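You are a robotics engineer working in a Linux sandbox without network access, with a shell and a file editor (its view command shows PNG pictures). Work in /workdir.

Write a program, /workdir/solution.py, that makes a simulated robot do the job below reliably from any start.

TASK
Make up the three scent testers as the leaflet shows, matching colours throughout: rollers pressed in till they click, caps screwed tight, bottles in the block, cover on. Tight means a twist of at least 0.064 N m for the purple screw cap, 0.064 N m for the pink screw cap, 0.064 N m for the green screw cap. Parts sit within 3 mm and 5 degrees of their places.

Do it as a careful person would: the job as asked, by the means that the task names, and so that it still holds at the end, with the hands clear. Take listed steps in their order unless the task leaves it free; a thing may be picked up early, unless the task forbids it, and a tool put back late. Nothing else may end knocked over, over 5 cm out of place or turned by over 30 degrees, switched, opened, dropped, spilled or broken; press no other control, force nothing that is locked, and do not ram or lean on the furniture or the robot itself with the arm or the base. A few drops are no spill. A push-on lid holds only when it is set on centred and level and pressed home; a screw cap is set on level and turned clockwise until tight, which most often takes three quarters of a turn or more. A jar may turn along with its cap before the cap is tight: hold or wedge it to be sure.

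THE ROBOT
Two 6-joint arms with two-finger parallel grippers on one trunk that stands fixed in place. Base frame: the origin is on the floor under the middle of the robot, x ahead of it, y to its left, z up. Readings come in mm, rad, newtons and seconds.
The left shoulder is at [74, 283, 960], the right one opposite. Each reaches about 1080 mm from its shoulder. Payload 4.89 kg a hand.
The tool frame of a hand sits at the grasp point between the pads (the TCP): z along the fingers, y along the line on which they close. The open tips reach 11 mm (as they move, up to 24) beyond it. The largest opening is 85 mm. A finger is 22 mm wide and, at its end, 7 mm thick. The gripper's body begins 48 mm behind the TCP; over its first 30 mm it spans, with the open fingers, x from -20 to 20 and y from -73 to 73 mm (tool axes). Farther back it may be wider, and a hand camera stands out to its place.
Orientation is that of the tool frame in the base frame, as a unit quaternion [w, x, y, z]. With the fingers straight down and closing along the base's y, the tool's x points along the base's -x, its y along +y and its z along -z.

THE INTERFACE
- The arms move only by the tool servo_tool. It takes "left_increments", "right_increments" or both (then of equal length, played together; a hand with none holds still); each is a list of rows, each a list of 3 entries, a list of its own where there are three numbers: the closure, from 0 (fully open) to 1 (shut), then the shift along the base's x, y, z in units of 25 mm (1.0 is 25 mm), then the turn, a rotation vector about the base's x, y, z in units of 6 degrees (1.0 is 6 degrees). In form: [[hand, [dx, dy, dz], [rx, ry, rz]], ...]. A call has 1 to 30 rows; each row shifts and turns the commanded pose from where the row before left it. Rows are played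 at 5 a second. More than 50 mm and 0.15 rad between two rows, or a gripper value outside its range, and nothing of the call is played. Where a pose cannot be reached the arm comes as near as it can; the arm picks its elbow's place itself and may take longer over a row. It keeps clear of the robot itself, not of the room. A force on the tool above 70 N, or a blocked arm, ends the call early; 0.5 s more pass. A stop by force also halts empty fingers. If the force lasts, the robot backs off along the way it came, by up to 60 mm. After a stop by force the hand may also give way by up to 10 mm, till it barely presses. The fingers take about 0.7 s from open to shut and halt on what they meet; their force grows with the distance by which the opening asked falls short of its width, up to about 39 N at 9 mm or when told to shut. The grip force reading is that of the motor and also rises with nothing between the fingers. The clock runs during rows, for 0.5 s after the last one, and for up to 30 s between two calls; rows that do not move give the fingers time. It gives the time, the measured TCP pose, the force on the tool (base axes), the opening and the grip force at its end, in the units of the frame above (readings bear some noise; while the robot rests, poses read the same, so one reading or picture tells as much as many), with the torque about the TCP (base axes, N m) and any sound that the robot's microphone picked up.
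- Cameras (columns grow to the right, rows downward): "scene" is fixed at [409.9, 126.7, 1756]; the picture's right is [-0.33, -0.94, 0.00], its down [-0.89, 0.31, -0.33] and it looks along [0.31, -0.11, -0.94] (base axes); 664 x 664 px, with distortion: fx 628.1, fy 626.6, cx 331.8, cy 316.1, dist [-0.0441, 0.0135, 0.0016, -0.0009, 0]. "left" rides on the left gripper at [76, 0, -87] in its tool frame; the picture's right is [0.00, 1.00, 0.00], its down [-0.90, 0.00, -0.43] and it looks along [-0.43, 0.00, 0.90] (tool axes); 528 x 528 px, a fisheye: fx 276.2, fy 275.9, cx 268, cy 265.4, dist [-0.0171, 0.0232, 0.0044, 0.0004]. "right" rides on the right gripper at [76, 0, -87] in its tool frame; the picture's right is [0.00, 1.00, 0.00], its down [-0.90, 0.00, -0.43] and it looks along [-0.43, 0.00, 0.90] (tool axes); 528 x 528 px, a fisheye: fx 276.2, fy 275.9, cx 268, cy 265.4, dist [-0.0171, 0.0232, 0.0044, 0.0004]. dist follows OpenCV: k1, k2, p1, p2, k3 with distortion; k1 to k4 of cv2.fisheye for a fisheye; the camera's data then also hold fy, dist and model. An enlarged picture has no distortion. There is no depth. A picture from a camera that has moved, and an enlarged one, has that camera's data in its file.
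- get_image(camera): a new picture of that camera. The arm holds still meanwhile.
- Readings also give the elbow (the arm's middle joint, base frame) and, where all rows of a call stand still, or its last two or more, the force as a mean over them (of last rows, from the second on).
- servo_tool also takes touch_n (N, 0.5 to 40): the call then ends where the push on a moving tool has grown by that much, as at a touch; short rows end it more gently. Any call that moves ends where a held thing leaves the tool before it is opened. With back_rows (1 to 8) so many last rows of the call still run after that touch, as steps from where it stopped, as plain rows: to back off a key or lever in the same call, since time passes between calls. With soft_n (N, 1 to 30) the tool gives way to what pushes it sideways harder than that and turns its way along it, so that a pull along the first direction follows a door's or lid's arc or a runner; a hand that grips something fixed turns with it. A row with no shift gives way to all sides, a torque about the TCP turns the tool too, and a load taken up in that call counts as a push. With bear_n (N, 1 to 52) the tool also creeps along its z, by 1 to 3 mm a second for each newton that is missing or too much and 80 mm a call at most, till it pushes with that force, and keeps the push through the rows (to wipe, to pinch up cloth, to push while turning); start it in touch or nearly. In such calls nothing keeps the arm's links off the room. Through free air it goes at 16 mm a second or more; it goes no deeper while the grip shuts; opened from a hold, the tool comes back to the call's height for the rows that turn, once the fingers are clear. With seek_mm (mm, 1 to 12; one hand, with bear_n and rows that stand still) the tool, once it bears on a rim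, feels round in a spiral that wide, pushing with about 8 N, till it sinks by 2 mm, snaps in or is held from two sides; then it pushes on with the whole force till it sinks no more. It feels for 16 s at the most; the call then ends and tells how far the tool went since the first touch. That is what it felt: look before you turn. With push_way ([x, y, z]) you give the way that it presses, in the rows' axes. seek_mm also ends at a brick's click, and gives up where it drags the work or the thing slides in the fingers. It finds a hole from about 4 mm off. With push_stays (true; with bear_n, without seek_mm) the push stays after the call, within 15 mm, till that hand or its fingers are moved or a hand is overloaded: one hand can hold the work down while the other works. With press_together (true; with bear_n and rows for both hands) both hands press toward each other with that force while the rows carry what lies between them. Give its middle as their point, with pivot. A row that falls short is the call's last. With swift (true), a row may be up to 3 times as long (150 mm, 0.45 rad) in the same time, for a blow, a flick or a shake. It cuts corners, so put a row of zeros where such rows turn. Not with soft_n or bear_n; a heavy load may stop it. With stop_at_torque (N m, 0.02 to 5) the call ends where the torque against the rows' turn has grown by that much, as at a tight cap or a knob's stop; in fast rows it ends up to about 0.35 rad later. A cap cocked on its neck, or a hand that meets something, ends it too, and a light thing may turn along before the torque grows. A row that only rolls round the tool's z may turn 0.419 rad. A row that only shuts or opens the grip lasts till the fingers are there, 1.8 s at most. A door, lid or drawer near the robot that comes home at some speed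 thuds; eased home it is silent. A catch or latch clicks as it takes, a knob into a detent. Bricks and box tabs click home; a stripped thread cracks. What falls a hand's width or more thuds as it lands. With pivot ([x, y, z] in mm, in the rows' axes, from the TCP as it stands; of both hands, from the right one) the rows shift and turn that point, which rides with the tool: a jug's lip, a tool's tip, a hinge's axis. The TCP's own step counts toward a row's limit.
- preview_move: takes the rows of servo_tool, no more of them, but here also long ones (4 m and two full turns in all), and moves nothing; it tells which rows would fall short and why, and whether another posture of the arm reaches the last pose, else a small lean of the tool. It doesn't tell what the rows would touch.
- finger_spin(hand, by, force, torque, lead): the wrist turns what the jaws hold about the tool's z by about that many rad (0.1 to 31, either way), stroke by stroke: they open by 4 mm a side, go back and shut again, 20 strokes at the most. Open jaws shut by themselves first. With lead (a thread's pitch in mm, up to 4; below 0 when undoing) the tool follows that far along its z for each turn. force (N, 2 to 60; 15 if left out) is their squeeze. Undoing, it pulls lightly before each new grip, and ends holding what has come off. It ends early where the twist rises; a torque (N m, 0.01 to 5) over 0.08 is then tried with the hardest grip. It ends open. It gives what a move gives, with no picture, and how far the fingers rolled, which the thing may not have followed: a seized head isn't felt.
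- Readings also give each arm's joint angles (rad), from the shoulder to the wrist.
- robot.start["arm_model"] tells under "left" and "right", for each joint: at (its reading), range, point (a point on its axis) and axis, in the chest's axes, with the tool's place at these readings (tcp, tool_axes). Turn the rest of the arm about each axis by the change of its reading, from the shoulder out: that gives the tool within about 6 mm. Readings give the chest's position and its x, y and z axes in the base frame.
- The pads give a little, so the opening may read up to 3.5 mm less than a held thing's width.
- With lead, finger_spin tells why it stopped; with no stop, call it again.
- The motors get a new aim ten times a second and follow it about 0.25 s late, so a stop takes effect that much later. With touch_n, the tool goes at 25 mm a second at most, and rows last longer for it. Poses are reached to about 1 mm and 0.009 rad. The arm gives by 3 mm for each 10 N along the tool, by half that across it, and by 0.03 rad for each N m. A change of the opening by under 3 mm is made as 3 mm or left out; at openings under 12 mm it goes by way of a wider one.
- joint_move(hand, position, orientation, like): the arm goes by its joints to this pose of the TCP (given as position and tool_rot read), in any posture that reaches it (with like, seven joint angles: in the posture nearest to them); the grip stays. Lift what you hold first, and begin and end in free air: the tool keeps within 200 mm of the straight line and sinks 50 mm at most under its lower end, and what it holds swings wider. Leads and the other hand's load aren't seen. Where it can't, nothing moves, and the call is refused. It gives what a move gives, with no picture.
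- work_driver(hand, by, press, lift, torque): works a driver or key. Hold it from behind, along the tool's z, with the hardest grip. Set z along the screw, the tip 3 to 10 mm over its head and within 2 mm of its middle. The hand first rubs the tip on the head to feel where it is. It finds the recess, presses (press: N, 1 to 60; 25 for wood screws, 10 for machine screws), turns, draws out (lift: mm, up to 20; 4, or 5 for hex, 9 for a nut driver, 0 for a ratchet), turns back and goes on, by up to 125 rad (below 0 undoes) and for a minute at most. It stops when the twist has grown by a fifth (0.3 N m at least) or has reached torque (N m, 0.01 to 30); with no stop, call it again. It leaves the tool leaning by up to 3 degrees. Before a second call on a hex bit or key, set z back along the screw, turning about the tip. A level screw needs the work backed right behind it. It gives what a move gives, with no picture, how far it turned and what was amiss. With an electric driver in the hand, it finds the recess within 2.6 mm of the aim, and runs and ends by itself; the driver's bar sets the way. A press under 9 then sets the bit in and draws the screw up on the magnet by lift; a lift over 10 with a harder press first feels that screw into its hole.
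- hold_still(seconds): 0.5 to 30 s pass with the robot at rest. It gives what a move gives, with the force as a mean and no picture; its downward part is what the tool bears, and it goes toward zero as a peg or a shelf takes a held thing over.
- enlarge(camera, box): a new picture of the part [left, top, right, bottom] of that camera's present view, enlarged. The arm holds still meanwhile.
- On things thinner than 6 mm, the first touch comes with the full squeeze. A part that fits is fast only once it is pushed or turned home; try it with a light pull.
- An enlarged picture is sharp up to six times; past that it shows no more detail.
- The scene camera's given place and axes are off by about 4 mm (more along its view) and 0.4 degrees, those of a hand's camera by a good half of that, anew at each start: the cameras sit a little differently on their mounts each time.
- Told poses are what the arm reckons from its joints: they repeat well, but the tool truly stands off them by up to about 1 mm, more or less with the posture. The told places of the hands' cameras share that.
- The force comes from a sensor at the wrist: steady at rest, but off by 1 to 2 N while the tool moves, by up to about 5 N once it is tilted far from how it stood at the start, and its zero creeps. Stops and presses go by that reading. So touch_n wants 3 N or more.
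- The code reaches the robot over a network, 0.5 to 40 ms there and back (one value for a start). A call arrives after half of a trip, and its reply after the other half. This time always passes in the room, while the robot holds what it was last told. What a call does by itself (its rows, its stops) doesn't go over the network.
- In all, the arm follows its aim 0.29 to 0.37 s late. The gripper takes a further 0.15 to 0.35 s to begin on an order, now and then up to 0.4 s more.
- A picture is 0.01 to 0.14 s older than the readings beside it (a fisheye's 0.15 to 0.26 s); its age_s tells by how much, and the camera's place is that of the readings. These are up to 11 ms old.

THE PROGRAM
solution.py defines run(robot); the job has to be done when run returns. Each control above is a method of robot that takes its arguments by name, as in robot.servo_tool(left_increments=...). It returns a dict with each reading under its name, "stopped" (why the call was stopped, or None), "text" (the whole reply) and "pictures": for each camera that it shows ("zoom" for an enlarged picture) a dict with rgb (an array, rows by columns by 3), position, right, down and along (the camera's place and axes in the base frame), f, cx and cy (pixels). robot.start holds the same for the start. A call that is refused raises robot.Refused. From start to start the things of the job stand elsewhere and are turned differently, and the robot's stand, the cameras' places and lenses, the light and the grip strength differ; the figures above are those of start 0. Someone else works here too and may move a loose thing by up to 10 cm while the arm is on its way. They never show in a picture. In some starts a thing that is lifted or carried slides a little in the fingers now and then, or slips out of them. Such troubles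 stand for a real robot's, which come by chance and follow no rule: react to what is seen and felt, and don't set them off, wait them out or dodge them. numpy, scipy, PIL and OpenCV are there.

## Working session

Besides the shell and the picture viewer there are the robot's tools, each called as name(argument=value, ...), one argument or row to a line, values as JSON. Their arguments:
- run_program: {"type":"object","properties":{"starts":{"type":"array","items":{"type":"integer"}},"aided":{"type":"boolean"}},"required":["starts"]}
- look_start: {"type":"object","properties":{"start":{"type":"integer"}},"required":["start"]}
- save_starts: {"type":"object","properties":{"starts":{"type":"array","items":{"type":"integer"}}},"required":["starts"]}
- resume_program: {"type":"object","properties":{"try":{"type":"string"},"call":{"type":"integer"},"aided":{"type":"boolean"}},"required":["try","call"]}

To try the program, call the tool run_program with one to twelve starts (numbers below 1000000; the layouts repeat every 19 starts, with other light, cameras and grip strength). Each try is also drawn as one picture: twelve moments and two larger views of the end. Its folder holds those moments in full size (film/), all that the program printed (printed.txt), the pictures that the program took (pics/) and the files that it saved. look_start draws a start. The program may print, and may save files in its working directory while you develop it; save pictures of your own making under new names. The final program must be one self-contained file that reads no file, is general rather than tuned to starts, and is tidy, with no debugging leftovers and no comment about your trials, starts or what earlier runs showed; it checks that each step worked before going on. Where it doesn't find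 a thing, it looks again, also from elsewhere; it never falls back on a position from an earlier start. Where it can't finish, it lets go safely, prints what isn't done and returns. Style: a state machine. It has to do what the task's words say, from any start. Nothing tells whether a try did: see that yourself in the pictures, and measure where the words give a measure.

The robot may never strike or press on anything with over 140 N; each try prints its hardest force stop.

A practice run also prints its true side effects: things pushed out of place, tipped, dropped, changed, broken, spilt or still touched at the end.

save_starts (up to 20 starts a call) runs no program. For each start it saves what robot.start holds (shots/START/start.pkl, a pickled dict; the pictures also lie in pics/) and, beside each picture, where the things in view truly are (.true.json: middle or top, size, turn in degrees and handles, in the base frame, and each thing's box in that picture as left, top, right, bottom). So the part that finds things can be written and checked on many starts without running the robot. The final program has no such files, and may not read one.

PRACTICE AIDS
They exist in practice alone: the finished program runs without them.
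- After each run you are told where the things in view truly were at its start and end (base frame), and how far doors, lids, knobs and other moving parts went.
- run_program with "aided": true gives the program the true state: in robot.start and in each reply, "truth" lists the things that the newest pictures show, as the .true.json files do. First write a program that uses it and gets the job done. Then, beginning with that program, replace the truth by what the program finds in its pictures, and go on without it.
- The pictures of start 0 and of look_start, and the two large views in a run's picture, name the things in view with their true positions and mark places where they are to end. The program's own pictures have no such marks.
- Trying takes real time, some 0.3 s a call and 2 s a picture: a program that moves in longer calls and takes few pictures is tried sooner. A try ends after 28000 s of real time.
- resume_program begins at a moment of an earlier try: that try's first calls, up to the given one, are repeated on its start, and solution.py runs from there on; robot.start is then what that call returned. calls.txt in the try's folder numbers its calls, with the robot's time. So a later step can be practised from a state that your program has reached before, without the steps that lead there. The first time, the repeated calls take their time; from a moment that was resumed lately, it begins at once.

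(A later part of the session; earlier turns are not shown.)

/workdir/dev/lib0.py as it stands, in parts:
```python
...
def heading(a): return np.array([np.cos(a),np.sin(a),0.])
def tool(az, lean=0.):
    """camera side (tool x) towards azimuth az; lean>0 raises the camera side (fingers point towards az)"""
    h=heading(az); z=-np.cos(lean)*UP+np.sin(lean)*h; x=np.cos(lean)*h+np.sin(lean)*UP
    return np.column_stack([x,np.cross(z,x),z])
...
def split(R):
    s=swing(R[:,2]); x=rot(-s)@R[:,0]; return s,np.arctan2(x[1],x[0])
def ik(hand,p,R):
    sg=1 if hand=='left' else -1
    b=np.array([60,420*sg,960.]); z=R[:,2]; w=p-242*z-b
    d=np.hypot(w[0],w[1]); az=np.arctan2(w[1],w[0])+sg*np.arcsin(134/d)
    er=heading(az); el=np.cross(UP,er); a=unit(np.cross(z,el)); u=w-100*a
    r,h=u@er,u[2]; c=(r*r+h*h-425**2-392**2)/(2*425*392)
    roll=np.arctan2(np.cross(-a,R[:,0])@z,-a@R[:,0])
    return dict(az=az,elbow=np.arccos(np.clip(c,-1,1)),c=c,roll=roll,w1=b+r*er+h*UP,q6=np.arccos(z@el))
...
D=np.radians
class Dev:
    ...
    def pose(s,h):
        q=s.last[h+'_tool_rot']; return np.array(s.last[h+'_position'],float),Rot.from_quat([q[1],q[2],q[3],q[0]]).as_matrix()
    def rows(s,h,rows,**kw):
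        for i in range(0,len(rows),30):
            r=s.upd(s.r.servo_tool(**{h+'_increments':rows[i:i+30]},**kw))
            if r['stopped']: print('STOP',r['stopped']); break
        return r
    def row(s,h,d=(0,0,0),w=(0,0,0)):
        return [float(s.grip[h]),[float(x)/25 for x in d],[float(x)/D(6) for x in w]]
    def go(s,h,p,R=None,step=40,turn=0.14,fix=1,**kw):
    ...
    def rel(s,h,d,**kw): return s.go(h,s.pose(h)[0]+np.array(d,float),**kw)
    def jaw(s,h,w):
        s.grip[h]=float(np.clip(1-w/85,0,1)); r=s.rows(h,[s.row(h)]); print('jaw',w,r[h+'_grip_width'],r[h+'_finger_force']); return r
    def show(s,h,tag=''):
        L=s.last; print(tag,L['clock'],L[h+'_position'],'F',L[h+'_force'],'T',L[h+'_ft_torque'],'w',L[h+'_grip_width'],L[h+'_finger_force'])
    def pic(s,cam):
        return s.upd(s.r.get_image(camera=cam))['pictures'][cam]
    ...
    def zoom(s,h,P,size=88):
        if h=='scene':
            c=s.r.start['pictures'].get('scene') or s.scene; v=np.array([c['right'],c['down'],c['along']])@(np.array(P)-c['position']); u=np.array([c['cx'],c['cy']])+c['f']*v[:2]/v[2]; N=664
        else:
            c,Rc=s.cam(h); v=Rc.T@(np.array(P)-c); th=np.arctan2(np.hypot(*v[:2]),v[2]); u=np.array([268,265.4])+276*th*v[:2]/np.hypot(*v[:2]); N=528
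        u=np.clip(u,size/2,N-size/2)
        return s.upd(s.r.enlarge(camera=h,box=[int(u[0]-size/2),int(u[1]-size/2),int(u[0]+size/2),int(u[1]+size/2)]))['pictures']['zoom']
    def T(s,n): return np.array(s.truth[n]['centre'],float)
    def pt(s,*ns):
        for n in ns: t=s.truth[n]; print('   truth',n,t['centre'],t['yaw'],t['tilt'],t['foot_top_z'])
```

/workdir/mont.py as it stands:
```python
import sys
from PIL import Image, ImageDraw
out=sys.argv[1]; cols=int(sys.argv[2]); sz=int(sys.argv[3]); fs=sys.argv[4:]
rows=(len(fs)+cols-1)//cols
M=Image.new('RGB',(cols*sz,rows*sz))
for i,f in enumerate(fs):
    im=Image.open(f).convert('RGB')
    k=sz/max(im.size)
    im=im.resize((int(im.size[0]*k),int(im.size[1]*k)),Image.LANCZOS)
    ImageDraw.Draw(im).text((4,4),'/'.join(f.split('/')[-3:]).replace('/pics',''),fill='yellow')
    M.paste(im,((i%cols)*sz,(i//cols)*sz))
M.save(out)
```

```bash
cd /workdir; head -50 runs/004_start0/printed.txt | cut -c1-170; python3 mont.py /tmp/a.png 4 400 $(ls runs/004_start0/pics/*.png | tail -n +4); grep -n . runs/004_start0/calls.txt | sed -n '70,85p'
```

```text
   resid [ 0.2 -0.4  0. ] [-0.002  0.    -0.   ]
small 3.8 [700.9, 206.0, 880.1] F [-0.3, 0.2, 0.2] T [-0.03, -0.03, 0.0] w 85.3 0.2
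small 4.7 [700.9, 206.0, 880.1] F [-0.3, 0.3, 0.1] T [-0.04, -0.03, 0.0] w 85.3 0.2
small 5.5 [700.9, 206.0, 880.1] F [-0.2, 0.2, 0.2] T [-0.04, -0.02, 0.01] w 85.3 0.0
small 6.3 [701.3, 207.1, 880.2] F [-0.2, -0.2, 0.0] T [0.03, -0.02, -0.01] w 85.3 0.0
still 7.1 [701.2, 207.0, 880.2] F [-0.4, -0.2, 0.1] T [0.02, -0.05, 0.0] w 85.3 0.0
still 7.9 [701.2, 207.0, 880.2] F [-0.3, -0.3, 0.2] T [0.04, -0.04, 0.0] w 85.3 0.1
still 8.7 [701.2, 207.0, 880.2] F [-0.3, -0.4, 0.1] T [0.06, -0.04, -0.01] w 85.3 0.1
jaw 35 35.6 0.2
   resid [ 0.5 -0.3 -0.5] [-0.0022  0.008  -0.0041]
   resid [ 0.5  0.5 -0.2] [0. 0. 0.]
jaw 0 16.6 39.1
grip 17.2 [658.5, 206.0, 818.8] F [-0.1, 0.3, 3.4] T [-0.07, 0.04, -0.01] w 16.6 39.1
   resid [0.1 0.  0.7] [-0.0017 -0.001   0.    ]
   truth green tester bottle [658.0, 205.0, 839.0] -91.0 0 [810.0, 868.0]
   resid [0.93 0.2  0.4 ] [0. 0. 0.]
   resid [ 0.03  0.1  -0.3 ] [ 0.0017  0.001  -0.    ]
STOP stopped in row 6 (left hand): the force on the tool changed by as much as was asked; the commanded pose now lies on the row's line, as far along as the tool got
down 25.4 [789.7, 82.2, 847.4] F [-0.6, 0.4, 0.4] T [-0.05, -0.09, -0.01] w 16.6 39.3
clock: 25.4
left_position: [789.7, 82.2, 847.4]
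left_tool_rot: [-0.003, -0.489, 0.872, 0.0]
left_force: [-0.6, 0.4, 0.4]
left_ft_torque: [-0.05, -0.09, -0.01]
left_grip_width: 16.6
left_finger_force: 39.3
left_joint angles: [0.265, 0.881, 0.0, 1.058, 1.934, 1.566, 1.286]
left_elbow: [374.1, 326.9, 1
jaw 28 28.4 0.0
   resid [ 0.2 -0.2 -0.2] [ 0.0017  0.001  -0.    ]
   truth green tester bottle [789.0, 82.0, 787.0] -90.0 0 [758.0, 816.0]
   truth tester block [768.0, 46.0, 765.0] 59.0 0 [750.0, 780.0]
   resid [-0.3  0.2  0.4] [ 0.0017  0.001  -0.    ]
jaw 35 35.3 0.1
   resid [ 0.5 -0.1 -0.3] [-0.0035 -0.002   0.0004]
   resid [-0.6  0.3  0.1] [0. 0. 0.]
jaw 0 15.8 38.6
grip 37.2 [784.7, 154.6, 819.0] F [-0.6, 0.8, 3.7] T [-0.1, 0.01, 0.0] w 15.8 38.6
   resid [-0.8  0.   0.9] [-0.0017 -0.001   0.    ]
   truth pink tester bottle [784.0, 154.0, 839.0] -108.0 0 [810.0, 868.0]
   resid [-0.1 -1.   0.7] [-0.0012  0.0062 -0.0018]
   resid [-0.4  0.2 -0.8] [0. 0. 0.]
STOP stopped in row 16 (left hand): the force on the tool changed by as much as was asked; the commanded pose now lies on the row's line, as far along as the tool got
down 48.7 [767.8, 46.0, 827.2] F [0.2, 0.1, 0.9] T [-0.03, 0.0, 0.01] w 15.8 39.0
clock: 48.7
left_position: [767.8, 46.0, 827.2]
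left_tool_rot: [-0.003, -0.493, 0.87, 0.001]
left_force: [0.2, 0.1, 0.9]
left_ft_torque: [-0.03, 0.0, 0.01]
left_grip_width: 15.8
70:70 76.0 s enlarge
71:71 76.8 s servo_tool
72:72 77.8 s servo_tool
73:73 80.6 s servo_tool
74:74 81.6 s servo_tool
75:75 83.4 s servo_tool
76:76 85.3 s servo_tool
77:77 86.3 s servo_tool
78:78 87.5 s servo_tool
79:79 88.5 s servo_tool
80:80 88.5 s enlarge
81:81 89.7 s servo_tool
82:82 90.8 s servo_tool
83:83 91.6 s servo_tool
84:84 92.5 s servo_tool
85:85 93.5 s servo_tool
```

View /tmp/a.png

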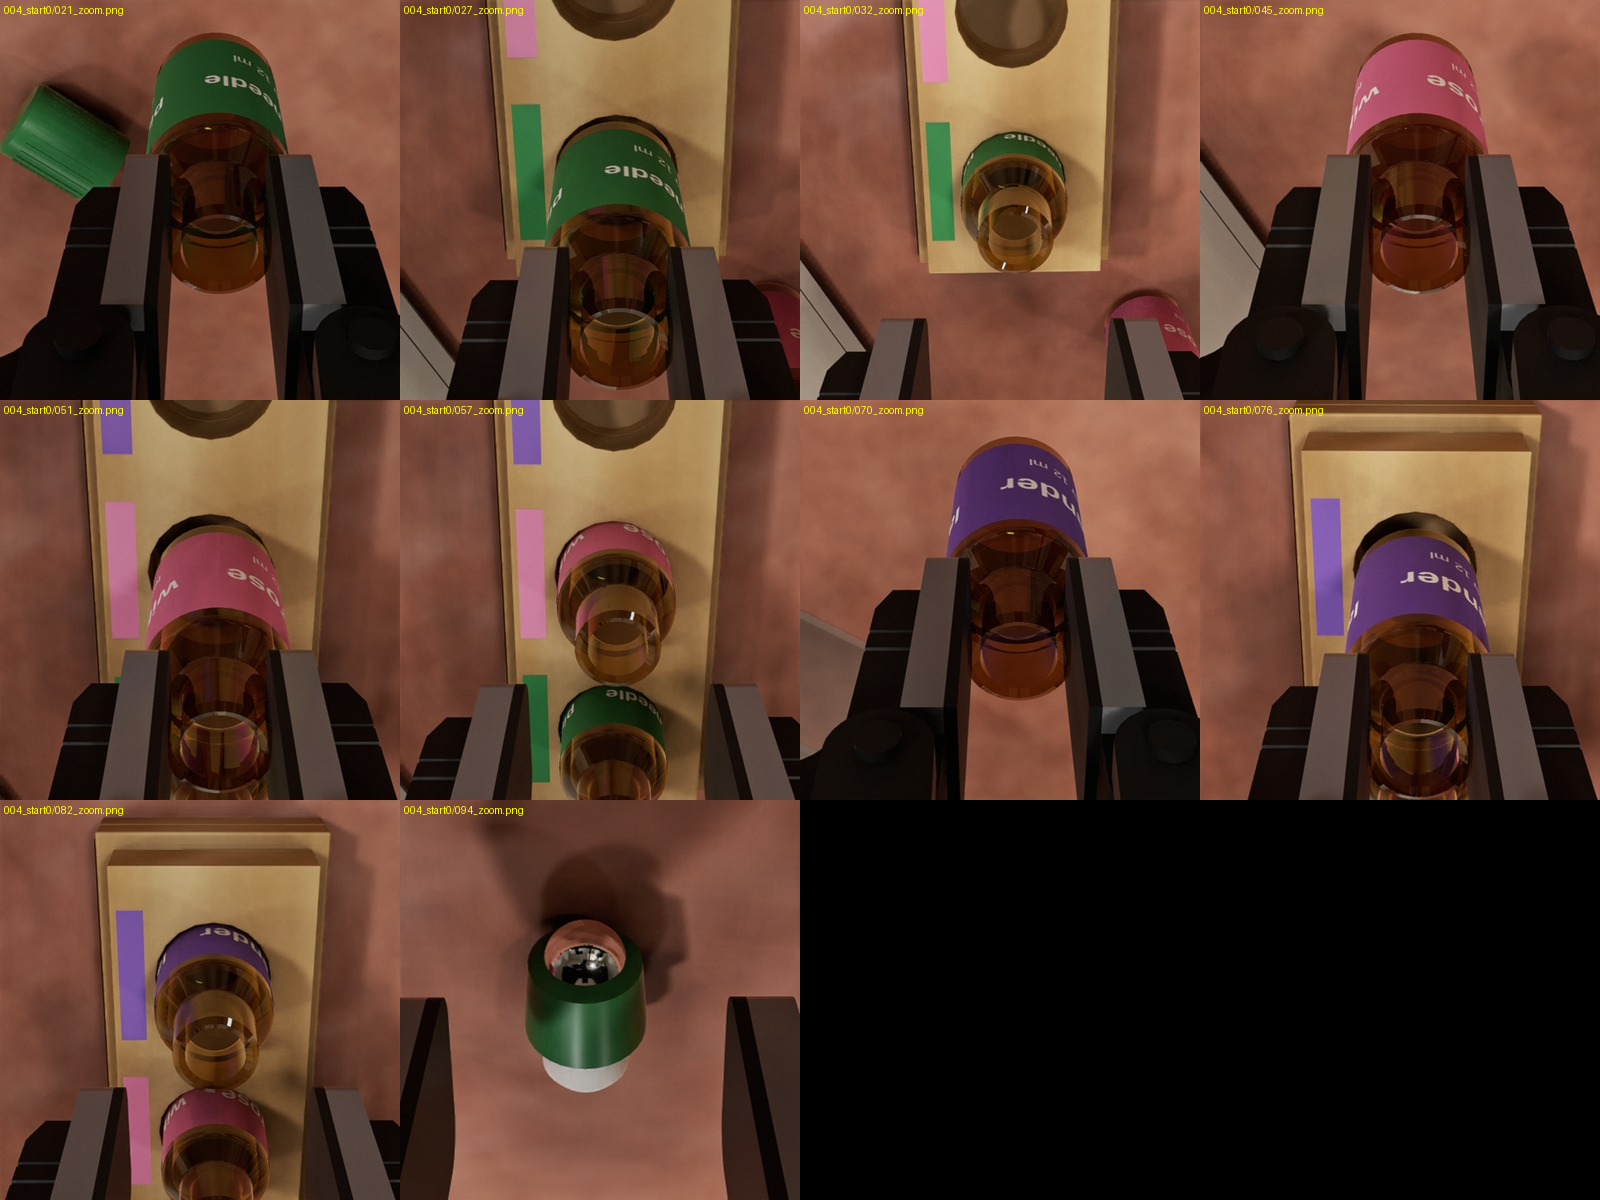

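```bash
cd /workdir/dev && cat > e3.py <<'EOF'
def run(robot):
    d=Dev(robot); h='right'
    d.pic('right'); d.pic('scene')
    for name,az2 in (('green',110),):
        P=d.T(name+' roller'); az=D(d.truth[name+' roller']['yaw']); n=heading(az)
        d.jaw(h,28); al=D(20); L=24.3
        R=tool(az,-al)
        G=P+n*(-3.5+11*np.cos(al)+L*np.sin(al)); G[2]=751+11*np.sin(al)+L*np.cos(al)
        d.go(h,G+[0,0,120],R)
        # side-on views of the roller
        d.go(h,P+[0,0,60]-heading(az+np.pi/2)*76,tool(az+np.pi/2)); d.zoom(h,P,88)
        d.go(h,P+[0,0,45]-heading(az+np.pi/2)*10,tool(az+np.pi/2,D(35))); d.zoom(h,P,88)
        d.rel(h,[0,0,50])
        d.go(h,G+[0,0,80],R)
        d.go(h,G+[0,0,10],R); d.go(h,G,step=3); d.zoom(h,P,88); d.jaw(h,0); d.zoom(h,P,88); d.show(h,'grip')
        p0,R0=d.pose(h); loc=R0.T@(P+[0,0,0.3]-p0); print('loc',loc)
        d.rel(h,[0,0,100]); d.zoom(h,d.pose(h)[0]+R0@loc,88); d.pt(name+' roller')
        B=d.T(name+' tester bottle'); R2=tool(D(az2),D(74))
        Q=np.array([B[0],B[1],816+11.5])-R2@loc
        print(ik(h,Q,R2))
        d.go(h,Q+[0,-100,110],R2); d.go(h,Q+[0,0,60]); d.go(h,Q+[0,0,15]);d.zoom(h,B+[0,0,40],110); d.pt(name+' roller',name+' tester bottle')
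        d.go(h,Q+[0,0,3]);d.zoom(h,B+[0,0,35],88); d.pt(name+' roller',name+' tester bottle'); d.show(h)
        d.zoom('scene',B+[0,0,35],200) if 'scene' in robot.start['pictures'] else None
        d.pic('scene')
        for i in range(16):
            r=d.rows(h,[d.row(h,(0,0,-1)),d.row(h),d.row(h)]); d.show(h,'push'); 
            if 'sound' in r['text'] or 'click' in r['text']: print(r['text'])
            if i%4==3: d.zoom(h,B+[0,0,35],88);  d.pt(name+' roller',name+' tester bottle')
            if r[h+'_force'][2]>40: break
        d.jaw(h,30); d.rel(h,[0,0,25]); d.zoom(h,B+[0,0,35],88);  d.pt(name+' roller',name+' tester bottle','tester block')
EOF
cat lib0.py e3.py > ../solution.py
```

```text
(no output)
```

resume_program(
  try="004_start0",
  call=74,
  aided=true,
)

```text
start 0: the program ran to its end; ended at 144 s after 60 calls; force stops 0; side effects: none; picture: runs/005_start0/film.png
truly, at the start (base frame, mm): tester block middle [768.0, 46.0, 765.0], turned 59.0 degrees; purple tester bottle middle [671.0, 389.0, 779.0], turned -87.0 degrees; pink tester bottle middle [785.0, 154.0, 779.0], turned -106.0 degrees; green tester bottle middle [658.0, 206.0, 779.0], turned -92.0 degrees; clear cover middle [801.0, 406.0, 789.0], turned 117.0 degrees; purple roller middle [729.0, -212.0, 757.0], turned -8.0 degrees; purple screw cap middle [666.0, -214.0, 761.0], turned 5.0 degrees; pink roller middle [658.0, -169.0, 757.0], turned 93.0 degrees; pink screw cap middle [718.0, -128.0, 761.0], turned 33.0 degrees; green roller middle [693.0, -73.0, 757.0], turned -172.0 degrees; green screw cap middle [717.0, 219.0, 761.0], turned 112.0 degrees; roller rack middle [800.0, -140.0, 756.0], turned -90.0 degrees
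truly, at the end (base frame, mm): tester block middle [768.0, 46.0, 765.0], turned 59.0 degrees; purple tester bottle middle [747.0, 11.0, 787.0], turned -87.0 degrees; pink tester bottle middle [768.0, 46.0, 787.0], turned -107.0 degrees; green tester bottle middle [790.0, 82.0, 787.0], turned -92.0 degrees; clear cover middle [801.0, 406.0, 789.0], turned 117.0 degrees; purple roller middle [729.0, -212.0, 757.0], turned -8.0 degrees; purple screw cap middle [666.0, -214.0, 761.0], turned 5.0 degrees; pink roller middle [658.0, -169.0, 757.0], turned 93.0 degrees; pink screw cap middle [718.0, -128.0, 761.0], turned 33.0 degrees; green roller middle [790.0, 82.0, 821.0], turned -69.0 degrees; green screw cap middle [717.0, 219.0, 761.0], turned 112.0 degrees; leaflet middle [950.0, 65.0, 870.0], turned -93.0 degrees; roller rack middle [800.0, -140.0, 756.0], turned -90.0 degrees; spray button middle [1125.0, 56.0, 854.0], slid to -0.0 (shut 0.0, open 4.0); spray head middle [1125.0, 56.0, 801.0], turned -50.0 degrees; record card middle [998.0, 314.0, 751.0], turned -88.0 degrees
truly, parts that move: spray button slides from 0 (shut) to 4 (open) mm: -0 at the start, -0 to -0 on the way, -0 at the end
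resid [-0.26  0.2   0.41] [-0.0004  0.0022  0.0017]
   truth green roller [790.0, 82.0, 829.0] -69.0 1 [817.0, 841.0]
   truth green tester bottle [790.0, 82.0, 787.0] -92.0 0 [758.0, 816.0]
 120.6 [797.0, 61.8, 843.4] F [-3.2, -0.5, -0.6] T [0.08, -0.1, -0.34] w 13.7 39.4
push 121.8 [797.0, 61.8, 843.3] F [-3.4, -0.5, -0.5] T [0.06, -0.1, -0.37] w 13.7 38.3
push 123.0 [796.9, 61.8, 842.0] F [-3.2, -0.6, -0.1] T [0.01, -0.12, -0.35] w 13.7 38.1
push 124.3 [796.9, 62.0, 841.1] F [-3.7, -1.2, -0.5] T [0.09, -0.11, -0.44] w 13.7 39.1
push 125.5 [797.1, 62.1, 840.0] F [-3.6, -0.7, -0.3] T [0.06, -0.13, -0.4] w 13.7 38.6
   truth green roller [790.0, 82.0, 826.0] -69.0 1 [814.0, 838.0]
   truth green tester bottle [790.0, 82.0, 787.0] -92.0 0 [758.0, 816.0]
push 126.7 [797.0, 61.9, 839.0] F [-3.9, -1.0, -0.3] T [0.07, -0.14, -0.46] w 13.7 38.6
push 127.9 [797.1, 62.0, 837.7] F [-3.9, -1.0, -0.3] T [0.08, -0.15, -0.47] w 13.7 38.8
push 129.1 [797.1, 61.9, 837.0] F [-3.6, -0.8, -0.5] T [0.09, -0.12, -0.42] w 13.7 38.4
push 130.4 [797.0, 62.0, 835.9] F [-3.5, -0.8, -0.4] T [0.08, -0.13, -0.41] w 13.7 38.3
   truth green roller [789.0, 82.0, 822.0] -69.0 1 [810.0, 834.0]
   truth green tester bottle [790.0, 82.0, 787.0] -92.0 0 [758.0, 816.0]
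push 131.6 [796.8, 61.9, 834.9] F [-3.5, -0.6, 0.5] T [0.07, -0.14, -0.42] w 13.7 38.9
push 132.8 [796.9, 62.1, 834.8] F [-2.9, -0.3, 2.9] T [0.13, -0.08, -0.33] w 13.7 38.6
push 134.0 [797.1, 62.1, 834.7] F [-3.4, -1.0, 4.4] T [0.21, -0.07, -0.39] w 13.7 38.1
push 135.2 [797.1, 61.4, 834.6] F [-3.3, -0.4, 6.5] T [0.24, -0.07, -0.37] w 13.7 38.8
   truth green roller [790.0, 81.0, 821.0] -69.0 1 [809.0, 833.0]
   truth green tester bottle [790.0, 82.0, 787.0] -92.0 0 [758.0, 816.0]
push 136.5 [796.8, 61.6, 834.5] F [-3.1, -0.7, 8.7] T [0.26, -0.05, -0.37] w 13.7 38.9
push 137.7 [797.5, 61.8, 834.6] F [-3.9, -0.8, 10.9] T [0.28, -0.01, -0.35] w 13.7 38.6
push 138.9 [797.5, 62.1, 834.5] F [-3.2, -1.2, 12.8] T [0.36, 0.01, -0.33] w 13.7 38.6
push 140.1 [797.3, 61.6, 834.4] F [-3.0, -0.5, 15.1] T [0.38, 0.0, -0.34] w 13.7 39.0
   truth green roller [790.0, 82.0, 821.0] -69.0 1 [809.0, 832.0]
   truth green tester bottle [790.0, 82.0, 787.0] -92.0 0 [758.0, 816.0]
jaw 30 30.2 0.0
   resid [ 0.8 -0.4  6.3] [ 0.0079 -0.0041 -0.0023]
   truth green roller [790.0, 82.0, 821.0] -69.0 0 [809.0, 833.0]
   truth green tester bottle [790.0, 82.0, 787.0] -92.0 0 [758.0, 816.0]
   truth tester block [768.0, 46.0, 765.0] 59.0 0 [750.0, 780.0]
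```

```bash
cd /workdir; head -24 runs/005_start0/printed.txt | cut -c1-200; python3 mont.py /tmp/a.png 4 400 $(ls runs/005_start0/pics/*.png | tail -n 16 | grep -v 000_); ls runs/005_start0/pics/*.png; tail -8 runs/005_start0/calls.txt
```

```text
jaw 28 28.1 0.0
   resid [-0.1   0.09  0.5 ] [ 0.0003 -0.0003 -0.0006]
   resid [0.02 0.16 0.4 ] [ 0.      0.     -0.0005]
   resid [-0.29 -0.4  -0.9 ] [-0.0018 -0.001   0.0004]
   resid [ 0.2 -0.6 -0.6] [-0.0013 -0.0014  0.0004]
   resid [ 0.1  -0.81 -0.6 ] [ 0.0021 -0.0025  0.0018]
   resid [ 0.4   0.19 -0.4 ] [-0.0044  0.0014  0.0026]
   resid [ 0.3  -0.01 -0.  ] [-0.002  -0.0001 -0.0003]
jaw 0 13.7 38.6
grip 106.6 [678.6, -75.4, 777.5] F [0.4, 0.0, 0.3] T [-0.01, 0.06, 0.03] w 13.7 38.6
loc [-6.87170187  0.41278155 23.95348252]
   resid [ 0.4  0.3 -0.3] [0. 0. 0.]
   truth green roller [693.0, -72.0, 858.0] 174.0 95 [849.0, 866.0]
{'az': np.float64(0.15524946738772183), 'elbow': np.float64(0.7228400565950727), 'c': np.float64(0.7499300098711209), 'roll': np.float64(0.9519981821662453), 'w1': array([ 815.10848778, -301.81879686,
   resid [-0.06  1.2  -0.69] [ 0.     -0.0003 -0.0001]
   resid [ 0.04 -0.9  -0.29] [ 0.0004 -0.0022 -0.0017]
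   resid [-0.56  0.3   0.11] [-0.0005  0.0077  0.0041]
   truth green roller [789.0, 82.0, 842.0] -69.0 1 [830.0, 854.0]
   truth green tester bottle [790.0, 82.0, 787.0] -92.0 0 [758.0, 816.0]
   resid [-0.26  0.2   0.41] [-0.0004  0.0022  0.0017]
   truth green roller [790.0, 82.0, 829.0] -69.0 1 [817.0, 841.0]
   truth green tester bottle [790.0, 82.0, 787.0] -92.0 0 [758.0, 816.0]
 120.6 [797.0, 61.8, 843.4] F [-3.2, -0.5, -0.6] T [0.08, -0.1, -0.34] w 13.7 39.4
push 121.8 [797.0, 61.8, 843.3] F [-3.4, -0.5, -0.5] T [0.06, -0.1, -0.37] w 13.7 38.3
runs/005_start0/pics/089_right.png
runs/005_start0/pics/090_scene.png
runs/005_start0/pics/097_zoom.png
runs/005_start0/pics/100_zoom.png
runs/005_start0/pics/111_zoom.png
runs/005_start0/pics/114_zoom.png
runs/005_start0/pics/117_zoom.png
runs/005_start0/pics/125_zoom.png
runs/005_start0/pics/129_zoom.png
runs/005_start0/pics/130_scene.png
runs/005_start0/pics/135_zoom.png
runs/005_start0/pics/141_zoom.png
runs/005_start0/pics/147_zoom.png
runs/005_start0/pics/152_zoom.png
runs/005_start0/pics/157_zoom.png
127 137.7 s servo_tool
128 138.9 s servo_tool
129 140.1 s servo_tool
130 140.1 s enlarge
131 141.8 s servo_tool
132 142.6 s servo_tool
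133 143.6 s servo_tool
134 143.6 s enlarge
```

View /tmp/a.png

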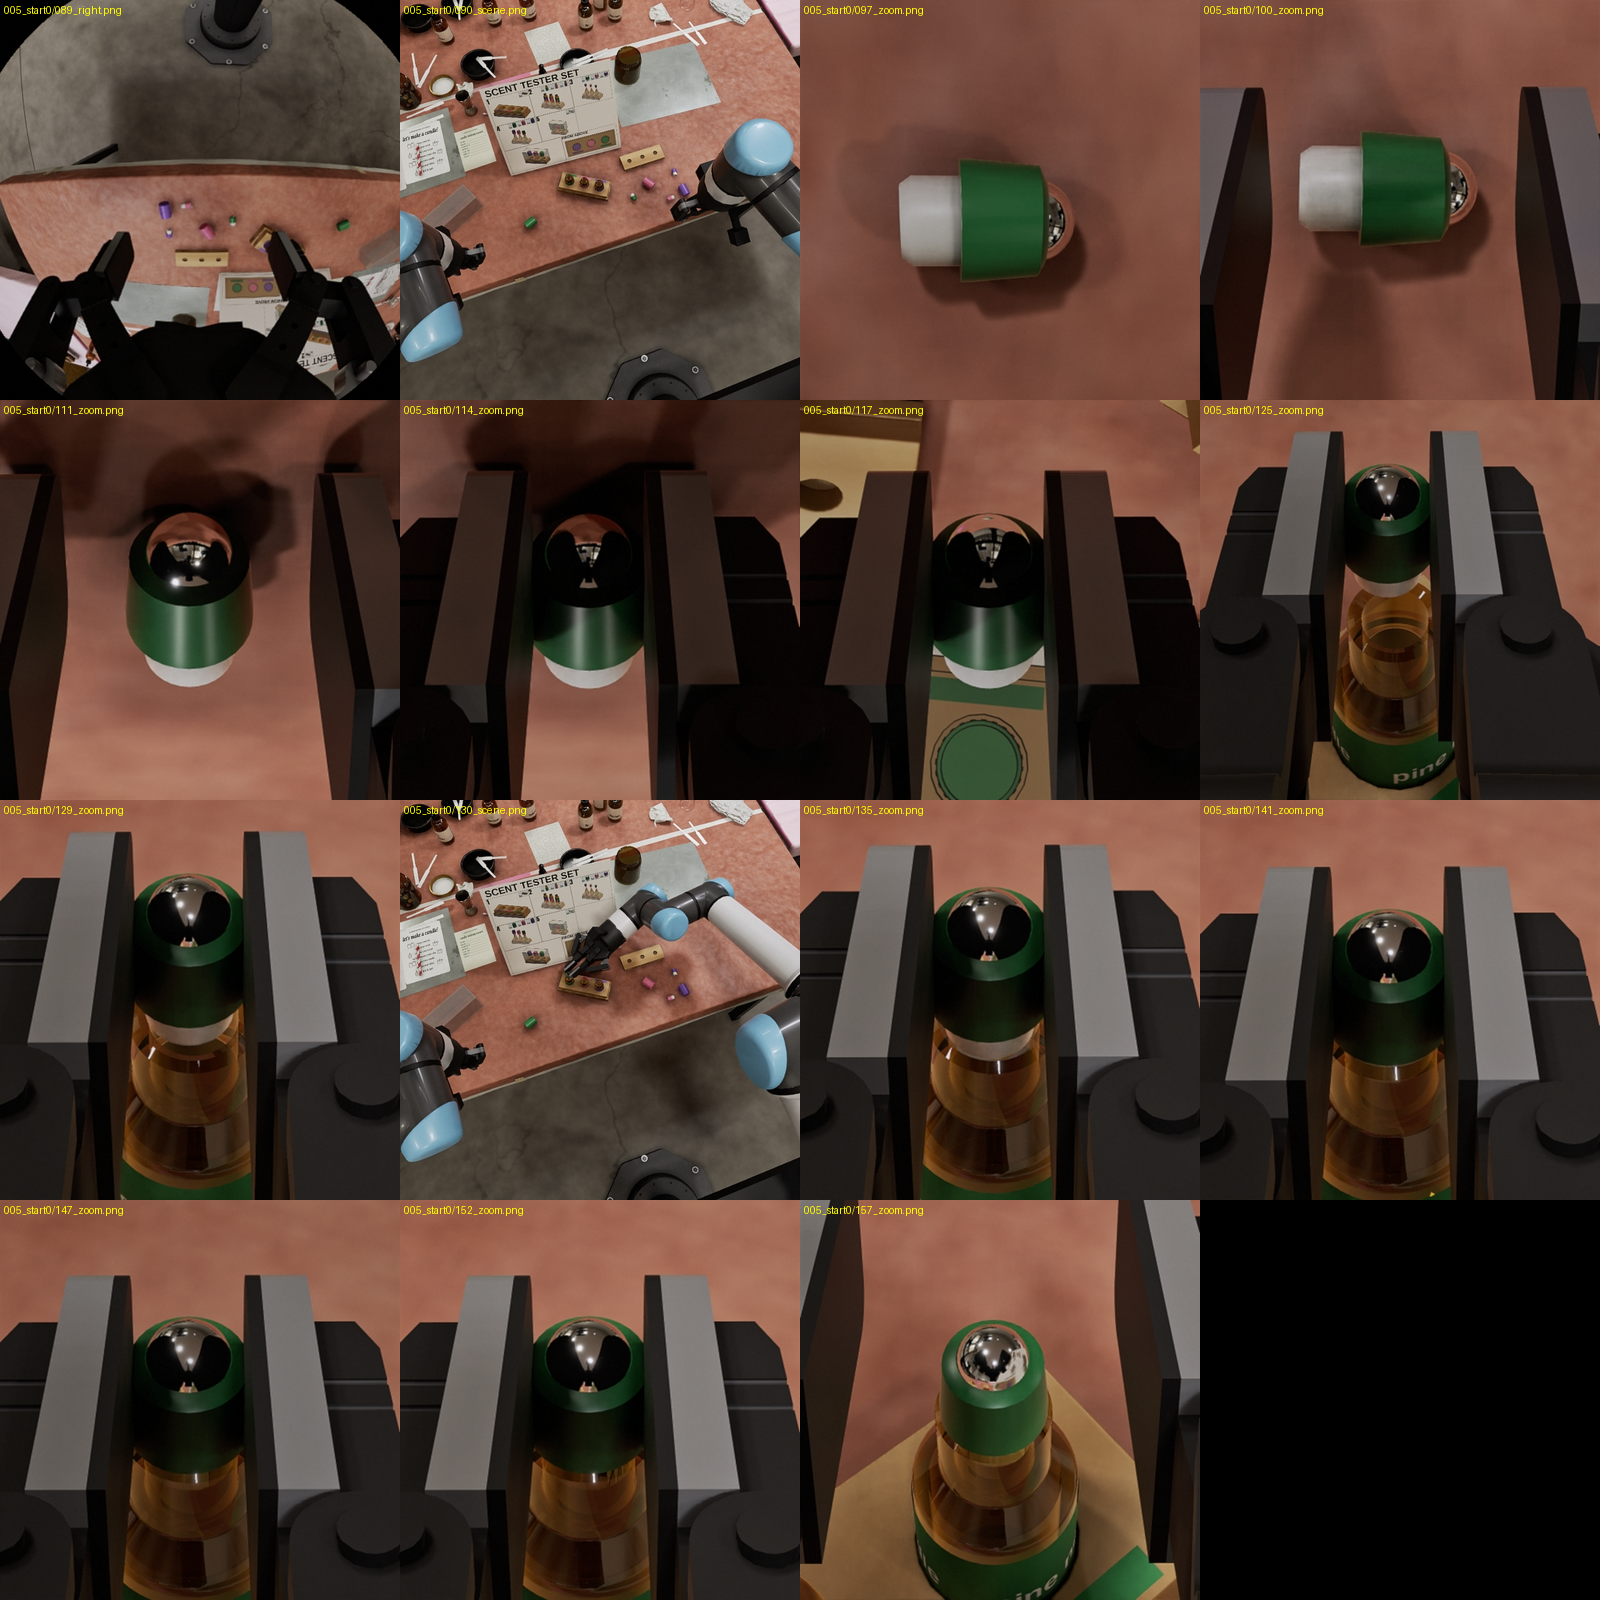

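```bash
cd /workdir/dev && cat > e4.py <<'EOF'
def extra(r): 
    return [l for l in r['text'].split('\n') if not any(l.startswith(k) for k in ('clock','left_','right_','chest','left joints','right joints'))]
def run(robot):
    d=Dev(robot); h='right'; name='green'
    d.pic('right')
    B=np.array([790,82,787.])
    for i in range(16):
        r=d.rows(h,[d.row(h,(0,0,-1.5)),d.row(h),d.row(h)]); d.show(h,'push'); print(extra(r))
        if r[h+'_force'][2]>45 or 'click' in r['text']: print(list(r.keys())); break
    d.rows(h,[d.row(h,(0,0,-1.5)),d.row(h),d.row(h)]); d.show(h,'push')
    d.zoom(h,B+[0,0,35],88);  d.pt(name+' roller',name+' tester bottle')
    d.rows(h,[d.row(h,(0,0,3))]*4); d.show(h,'back')
    d.jaw(h,30); d.rel(h,[0,0,25]); d.zoom(h,B+[0,0,35],88);  d.pt(name+' roller',name+' tester bottle','tester block')
    d.rel(h,[0,-50,80]); d.go(h,[600,-250,980],tool(np.pi))
    h='left'; d.pic('scene')
    P=d.T(name+' screw cap'); az=D(d.truth[name+' screw cap']['yaw']+180); n=heading(az)
    d.jaw(h,40); al=D(18); L=24.
    R=tool(az,-al)
    G=P+n*(-7+11*np.cos(al)+L*np.sin(al)); G[2]=752+11*np.sin(al)+L*np.cos(al)
    d.go(h,P+[0,0,140]-heading(az-np.pi/2)*76,tool(az-np.pi/2)); d.rel(h,[0,0,-70]); d.zoom(h,P,100)
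    d.go(h,P+[0,0,70]-heading(az-np.pi/2+.6)*40,tool(az-np.pi/2+.6)); d.zoom(h,P,100)
    d.go(h,G+[0,0,90],R)
    d.go(h,G+[0,0,10],R); d.go(h,G,step=3); d.zoom(h,P,110); d.jaw(h,0); d.zoom(h,P,110); d.show(h,'grip')
    p0,R0=d.pose(h); loc=R0.T@(P+[0,0,0.4]-p0); print('loc',loc)
    d.rel(h,[0,0,120]); d.pt(name+' screw cap')
    R2=tool(D(-85),D(72)); Q=np.array([B[0],B[1],832+15.5])-R2@loc
    d.go(h,Q+[-50,50,100],R2); d.go(h,Q+[0,0,40]); d.go(h,Q+[0,0,10]); d.zoom(h,B+[0,0,55],130); d.pt(name+' screw cap',name+' tester bottle')
    d.go(h,Q+[0,0,-8],step=2); d.zoom(h,B+[0,0,45],130); d.pt(name+' screw cap',name+' tester bottle'); d.show(h)
    for i in range(20):
        r=d.rows(h,[d.row(h,(0,0,-1.5)),d.row(h),d.row(h)]); d.show(h,'push'); print(extra(r))
        if r[h+'_force'][2]>6: break
    d.zoom(h,B+[0,0,35],130); d.pt(name+' screw cap',name+' tester bottle')
    d.jaw(h,40); d.rel(h,[0,0,40]); d.zoom(h,B+[0,0,35],130); d.pt(name+' screw cap',name+' tester bottle')
    d.rel(h,[0,0,60]); d.go(h,[B[0],B[1],900],tool(D(149)));d.zoom(h,B+[0,0,35],130); d.pt(name+' screw cap',name+' tester bottle')
EOF
cat lib0.py e4.py > ../solution.py
```

```text
(no output)
```

resume_program(
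  try="005_start0",
  call=129,
  aided=true,
)

```text
start 0: the program ran to its end; ended at 227 s after 76 calls; force stops 0; side effects: none; picture: runs/006_start0/film.png
truly, at the start (base frame, mm): tester block middle [768.0, 46.0, 765.0], turned 59.0 degrees; purple tester bottle middle [671.0, 389.0, 779.0], turned -87.0 degrees; pink tester bottle middle [785.0, 154.0, 779.0], turned -106.0 degrees; green tester bottle middle [658.0, 206.0, 779.0], turned -92.0 degrees; clear cover middle [801.0, 406.0, 789.0], turned 117.0 degrees; purple roller middle [729.0, -212.0, 757.0], turned -8.0 degrees; purple screw cap middle [666.0, -214.0, 761.0], turned 5.0 degrees; pink roller middle [658.0, -169.0, 757.0], turned 93.0 degrees; pink screw cap middle [718.0, -128.0, 761.0], turned 33.0 degrees; green roller middle [693.0, -73.0, 757.0], turned -172.0 degrees; green screw cap middle [717.0, 219.0, 761.0], turned 112.0 degrees; roller rack middle [800.0, -140.0, 756.0], turned -90.0 degrees
truly, at the end (base frame, mm): tester block middle [769.0, 47.0, 765.0], turned 59.0 degrees; purple tester bottle middle [747.0, 12.0, 787.0], turned -87.0 degrees; pink tester bottle middle [768.0, 47.0, 787.0], turned -108.0 degrees; green tester bottle middle [791.0, 82.0, 787.0], turned -90.0 degrees; clear cover middle [801.0, 406.0, 789.0], turned 117.0 degrees; purple roller middle [729.0, -212.0, 757.0], turned -8.0 degrees; purple screw cap middle [666.0, -214.0, 761.0], turned 5.0 degrees; pink roller middle [658.0, -169.0, 757.0], turned 93.0 degrees; pink screw cap middle [718.0, -128.0, 761.0], turned 33.0 degrees; green roller middle [791.0, 82.0, 821.0], turned -66.0 degrees; green screw cap middle [791.0, 82.0, 825.0], turned 96.0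 degrees; leaflet middle [950.0, 65.0, 870.0], turned -93.0 degrees; roller rack middle [800.0, -140.0, 756.0], turned -90.0 degrees; spray button middle [1125.0, 56.0, 854.0], slid to -0.0 (shut 0.0, open 4.0); spray head middle [1125.0, 56.0, 801.0], turned -50.0 degrees; record card middle [998.0, 314.0, 751.0], turned -88.0 degrees
truly, parts that move: spray button slides from 0 (shut) to 4 (open) mm: -0 at the start, -0 to -0 on the way, -0 at the end
15]
   resid [-0.33  1.01 -0.18] [0. 0. 0.]
jaw 0 22.7 39.1
grip 186.1 [721.0, 209.4, 778.6] F [0.1, -0.4, 1.5] T [0.0, 0.02, 0.0] w 22.7 39.1
loc [-4.5415433   0.08620105 19.57975878]
   resid [0.2 0.1 1. ] [ 0.0005 -0.0027 -0.0004]
   truth green screw cap [717.0, 219.0, 882.0] 177.0 90 [870.0, 894.0]
   resid [-0.81 -0.04 -0.23] [-0.0024 -0.0023  0.0049]
   resid [-0.21  0.46 -0.43] [0. 0. 0.]
   resid [-0.31 -1.04  0.27] [-0.0008 -0.0009 -0.0011]
   truth green screw cap [790.0, 82.0, 857.0] 96.0 0 [842.0, 873.0]
   truth green tester bottle [791.0, 83.0, 787.0] -91.0 0 [758.0, 816.0]
   resid [0.29 0.66 0.27] [0. 0. 0.]
   truth green screw cap [790.0, 82.0, 840.0] 96.0 0 [824.0, 855.0]
   truth green tester bottle [791.0, 83.0, 787.0] -91.0 0 [758.0, 816.0]
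 200.3 [788.7, 99.6, 849.9] F [1.1, 3.7, 0.5] T [-0.14, 0.13, -0.31] w 22.7 38.4
push 201.6 [788.7, 99.6, 849.1] F [1.5, 3.9, 0.5] T [-0.14, 0.15, -0.38] w 22.7 38.8
[]
push 202.8 [788.5, 99.5, 847.0] F [1.3, 3.5, 0.3] T [-0.15, 0.14, -0.33] w 22.7 38.6
[]
push 204.0 [788.8, 99.5, 846.0] F [1.9, 3.4, 0.5] T [-0.13, 0.17, -0.42] w 22.7 39.1
[]
push 205.2 [789.0, 99.8, 843.7] F [1.7, 3.9, 0.5] T [-0.14, 0.16, -0.39] w 22.7 38.8
[]
push 206.4 [788.9, 99.8, 842.7] F [1.9, 3.8, 0.7] T [-0.12, 0.17, -0.42] w 22.7 39.0
[]
push 207.7 [788.7, 99.5, 840.8] F [2.1, 4.0, 0.6] T [-0.17, 0.17, -0.44] w 22.7 38.8
[]
push 208.9 [788.5, 99.7, 839.7] F [1.9, 3.7, 0.3] T [-0.16, 0.17, -0.41] w 22.7 39.0
[]
push 210.1 [788.8, 99.5, 837.7] F [2.0, 3.0, 0.1] T [-0.15, 0.17, -0.41] w 22.7 38.6
[]
push 211.3 [788.9, 99.6, 836.7] F [1.9, 2.9, 0.1] T [-0.16, 0.17, -0.41] w 22.7 38.9
[]
push 212.5 [788.7, 99.9, 835.0] F [1.4, 2.9, 2.0] T [-0.1, 0.16, -0.36] w 22.7 38.6
[]
push 213.8 [788.7, 100.0, 834.8] F [1.5, 3.0, 5.6] T [-0.14, 0.21, -0.42] w 22.7 38.4
[]
push 215.0 [788.7, 100.1, 834.7] F [0.9, 3.0, 7.9] T [-0.21, 0.2, -0.36] w 22.7 38.5
[]
   truth green screw cap [790.0, 83.0, 825.0] 96.0 1 [809.0, 840.0]
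   truth green tester bottle [790.0, 82.0, 787.0] -90.0 1 [758.0, 816.0]
jaw 40 40.0 0.1
   resid [0.2 1.2 3.3] [-0.0019 -0.0021 -0.0003]
   truth green screw cap [791.0, 82.0, 825.0] 96.0 0 [809.0, 840.0]
   truth green tester bottle [791.0, 82.0, 787.0] -90.0 0 [758.0, 816.0]
   resid [ 0.  -0.2  0. ] [-0.002   0.0002 -0.002 ]
   resid [ 1.3 -0.7 -0.4] [0.     0.     0.0018]
   truth green screw cap [791.0, 82.0, 825.0] 96.0 0 [809.0, 840.0]
   truth green tester bottle [791.0, 82.0, 787.0] -90.0 0 [758.0, 816.0]
```

```bash
cd /workdir; head -44 runs/006_start0/printed.txt | grep -v '^\[\]' | cut -c1-300; python3 mont.py /tmp/a.png 4 400 $(ls runs/006_start0/pics/*zoom.png); tail -3 runs/006_start0/calls.txt
```

```text
push 141.4 [797.9, 61.8, 834.3] F [-3.7, -1.2, 17.1] T [0.44, 0.04, -0.38] w 13.7 38.8
push 142.6 [798.2, 60.9, 833.5] F [-3.4, -1.4, 17.9] T [0.47, 0.06, -0.35] w 13.3 39.5
push 143.8 [798.1, 60.9, 833.1] F [-3.2, -2.2, 20.7] T [0.47, 0.07, -0.35] w 13.0 38.7
push 145.0 [798.1, 61.1, 832.9] F [-3.7, -2.6, 23.0] T [0.57, 0.09, -0.37] w 13.0 38.8
push 146.2 [798.2, 61.0, 832.7] F [-3.8, -2.9, 25.4] T [0.6, 0.13, -0.34] w 13.0 39.1
push 147.4 [798.5, 60.8, 832.4] F [-4.5, -3.0, 29.8] T [0.62, 0.21, -0.3] w 13.0 38.8
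push 148.7 [798.6, 60.8, 832.1] F [-5.2, -3.1, 32.5] T [0.69, 0.26, -0.32] w 13.0 39.4
push 149.9 [798.9, 60.7, 832.0] F [-5.4, -3.1, 34.9] T [0.72, 0.31, -0.27] w 13.0 38.6
push 151.1 [798.9, 60.8, 831.9] F [-5.0, -3.7, 39.0] T [0.78, 0.34, -0.28] w 13.0 38.9
push 152.3 [799.0, 60.8, 831.8] F [-5.2, -4.0, 41.5] T [0.8, 0.38, -0.25] w 13.0 38.9
push 153.5 [799.5, 60.7, 832.0] F [-6.3, -4.6, 46.1] T [0.9, 0.45, -0.29] w 13.0 38.7
['stopped', 'text', 'clock', 'left_position', 'left_tool_rot', 'left_force', 'left_mean force', 'left_ft_torque', 'left_grip_width', 'left_finger_force', 'left_joint angles', 'left_elbow', 'right_position', 'right_tool_rot', 'right_force', 'right_mean force', 'right_ft_torque', 'right_grip_width', '
push 154.7 [799.7, 60.7, 831.9] F [-6.7, -4.6, 48.7] T [0.93, 0.47, -0.27] w 13.0 39.5
   truth green roller [791.0, 83.0, 820.0] -69.0 2 [808.0, 832.0]
   truth green tester bottle [791.0, 83.0, 786.0] -91.0 0 [757.0, 816.0]
back 156.2 [799.0, 61.2, 832.6] F [-2.5, -2.6, 24.0] T [0.55, 0.12, -0.37] w 13.0 38.7
jaw 30 30.2 0.0
   resid [ 3.1 -0.8 11.5] [ 0.0181 -0.0082 -0.0087]
   truth green roller [791.0, 84.0, 821.0] -69.0 0 [809.0, 833.0]
   truth green tester bottle [791.0, 83.0, 787.0] -91.0 0 [758.0, 816.0]
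   truth tester block [769.0, 47.0, 765.0] 59.0 0 [750.0, 780.0]
   resid [ 0.3 -0.3  0.1] [-0.0014  0.0014  0.0049]
   resid [-0.4 -0.2 -0.6] [ 0.006  0.004 -0.   ]
jaw 40 40.3 0.1
   resid [0.67 0.47 0.6 ] [-0.0039 -0.0008  0.0076]
   resid [-0.4  0.  -0.8] [0.0055 0.0031 0.    ]
   resid [ 0.25 -0.39 -0.4 ] [-0.0064  0.0034 -0.0042]
   resid [-0.23 -0.19  0.52] [-0.0018  0.0029 -0.0002]
   resid [ 0.17 -0.19 -0.58] [-0.0017 -0.0046  0.0015]
   resid [-0.33  1.01 -0.18] [0. 0. 0.]
jaw 0 22.7 39.1
grip 186.1 [721.0, 209.4, 778.6] F [0.1, -0.4, 1.5] T [0.0, 0.02, 0.0] w 22.7 39.1
loc [-4.5415433   0.08620105 19.57975878]
203 226.1 s servo_tool
204 227.2 s servo_tool
205 227.2 s enlarge
```

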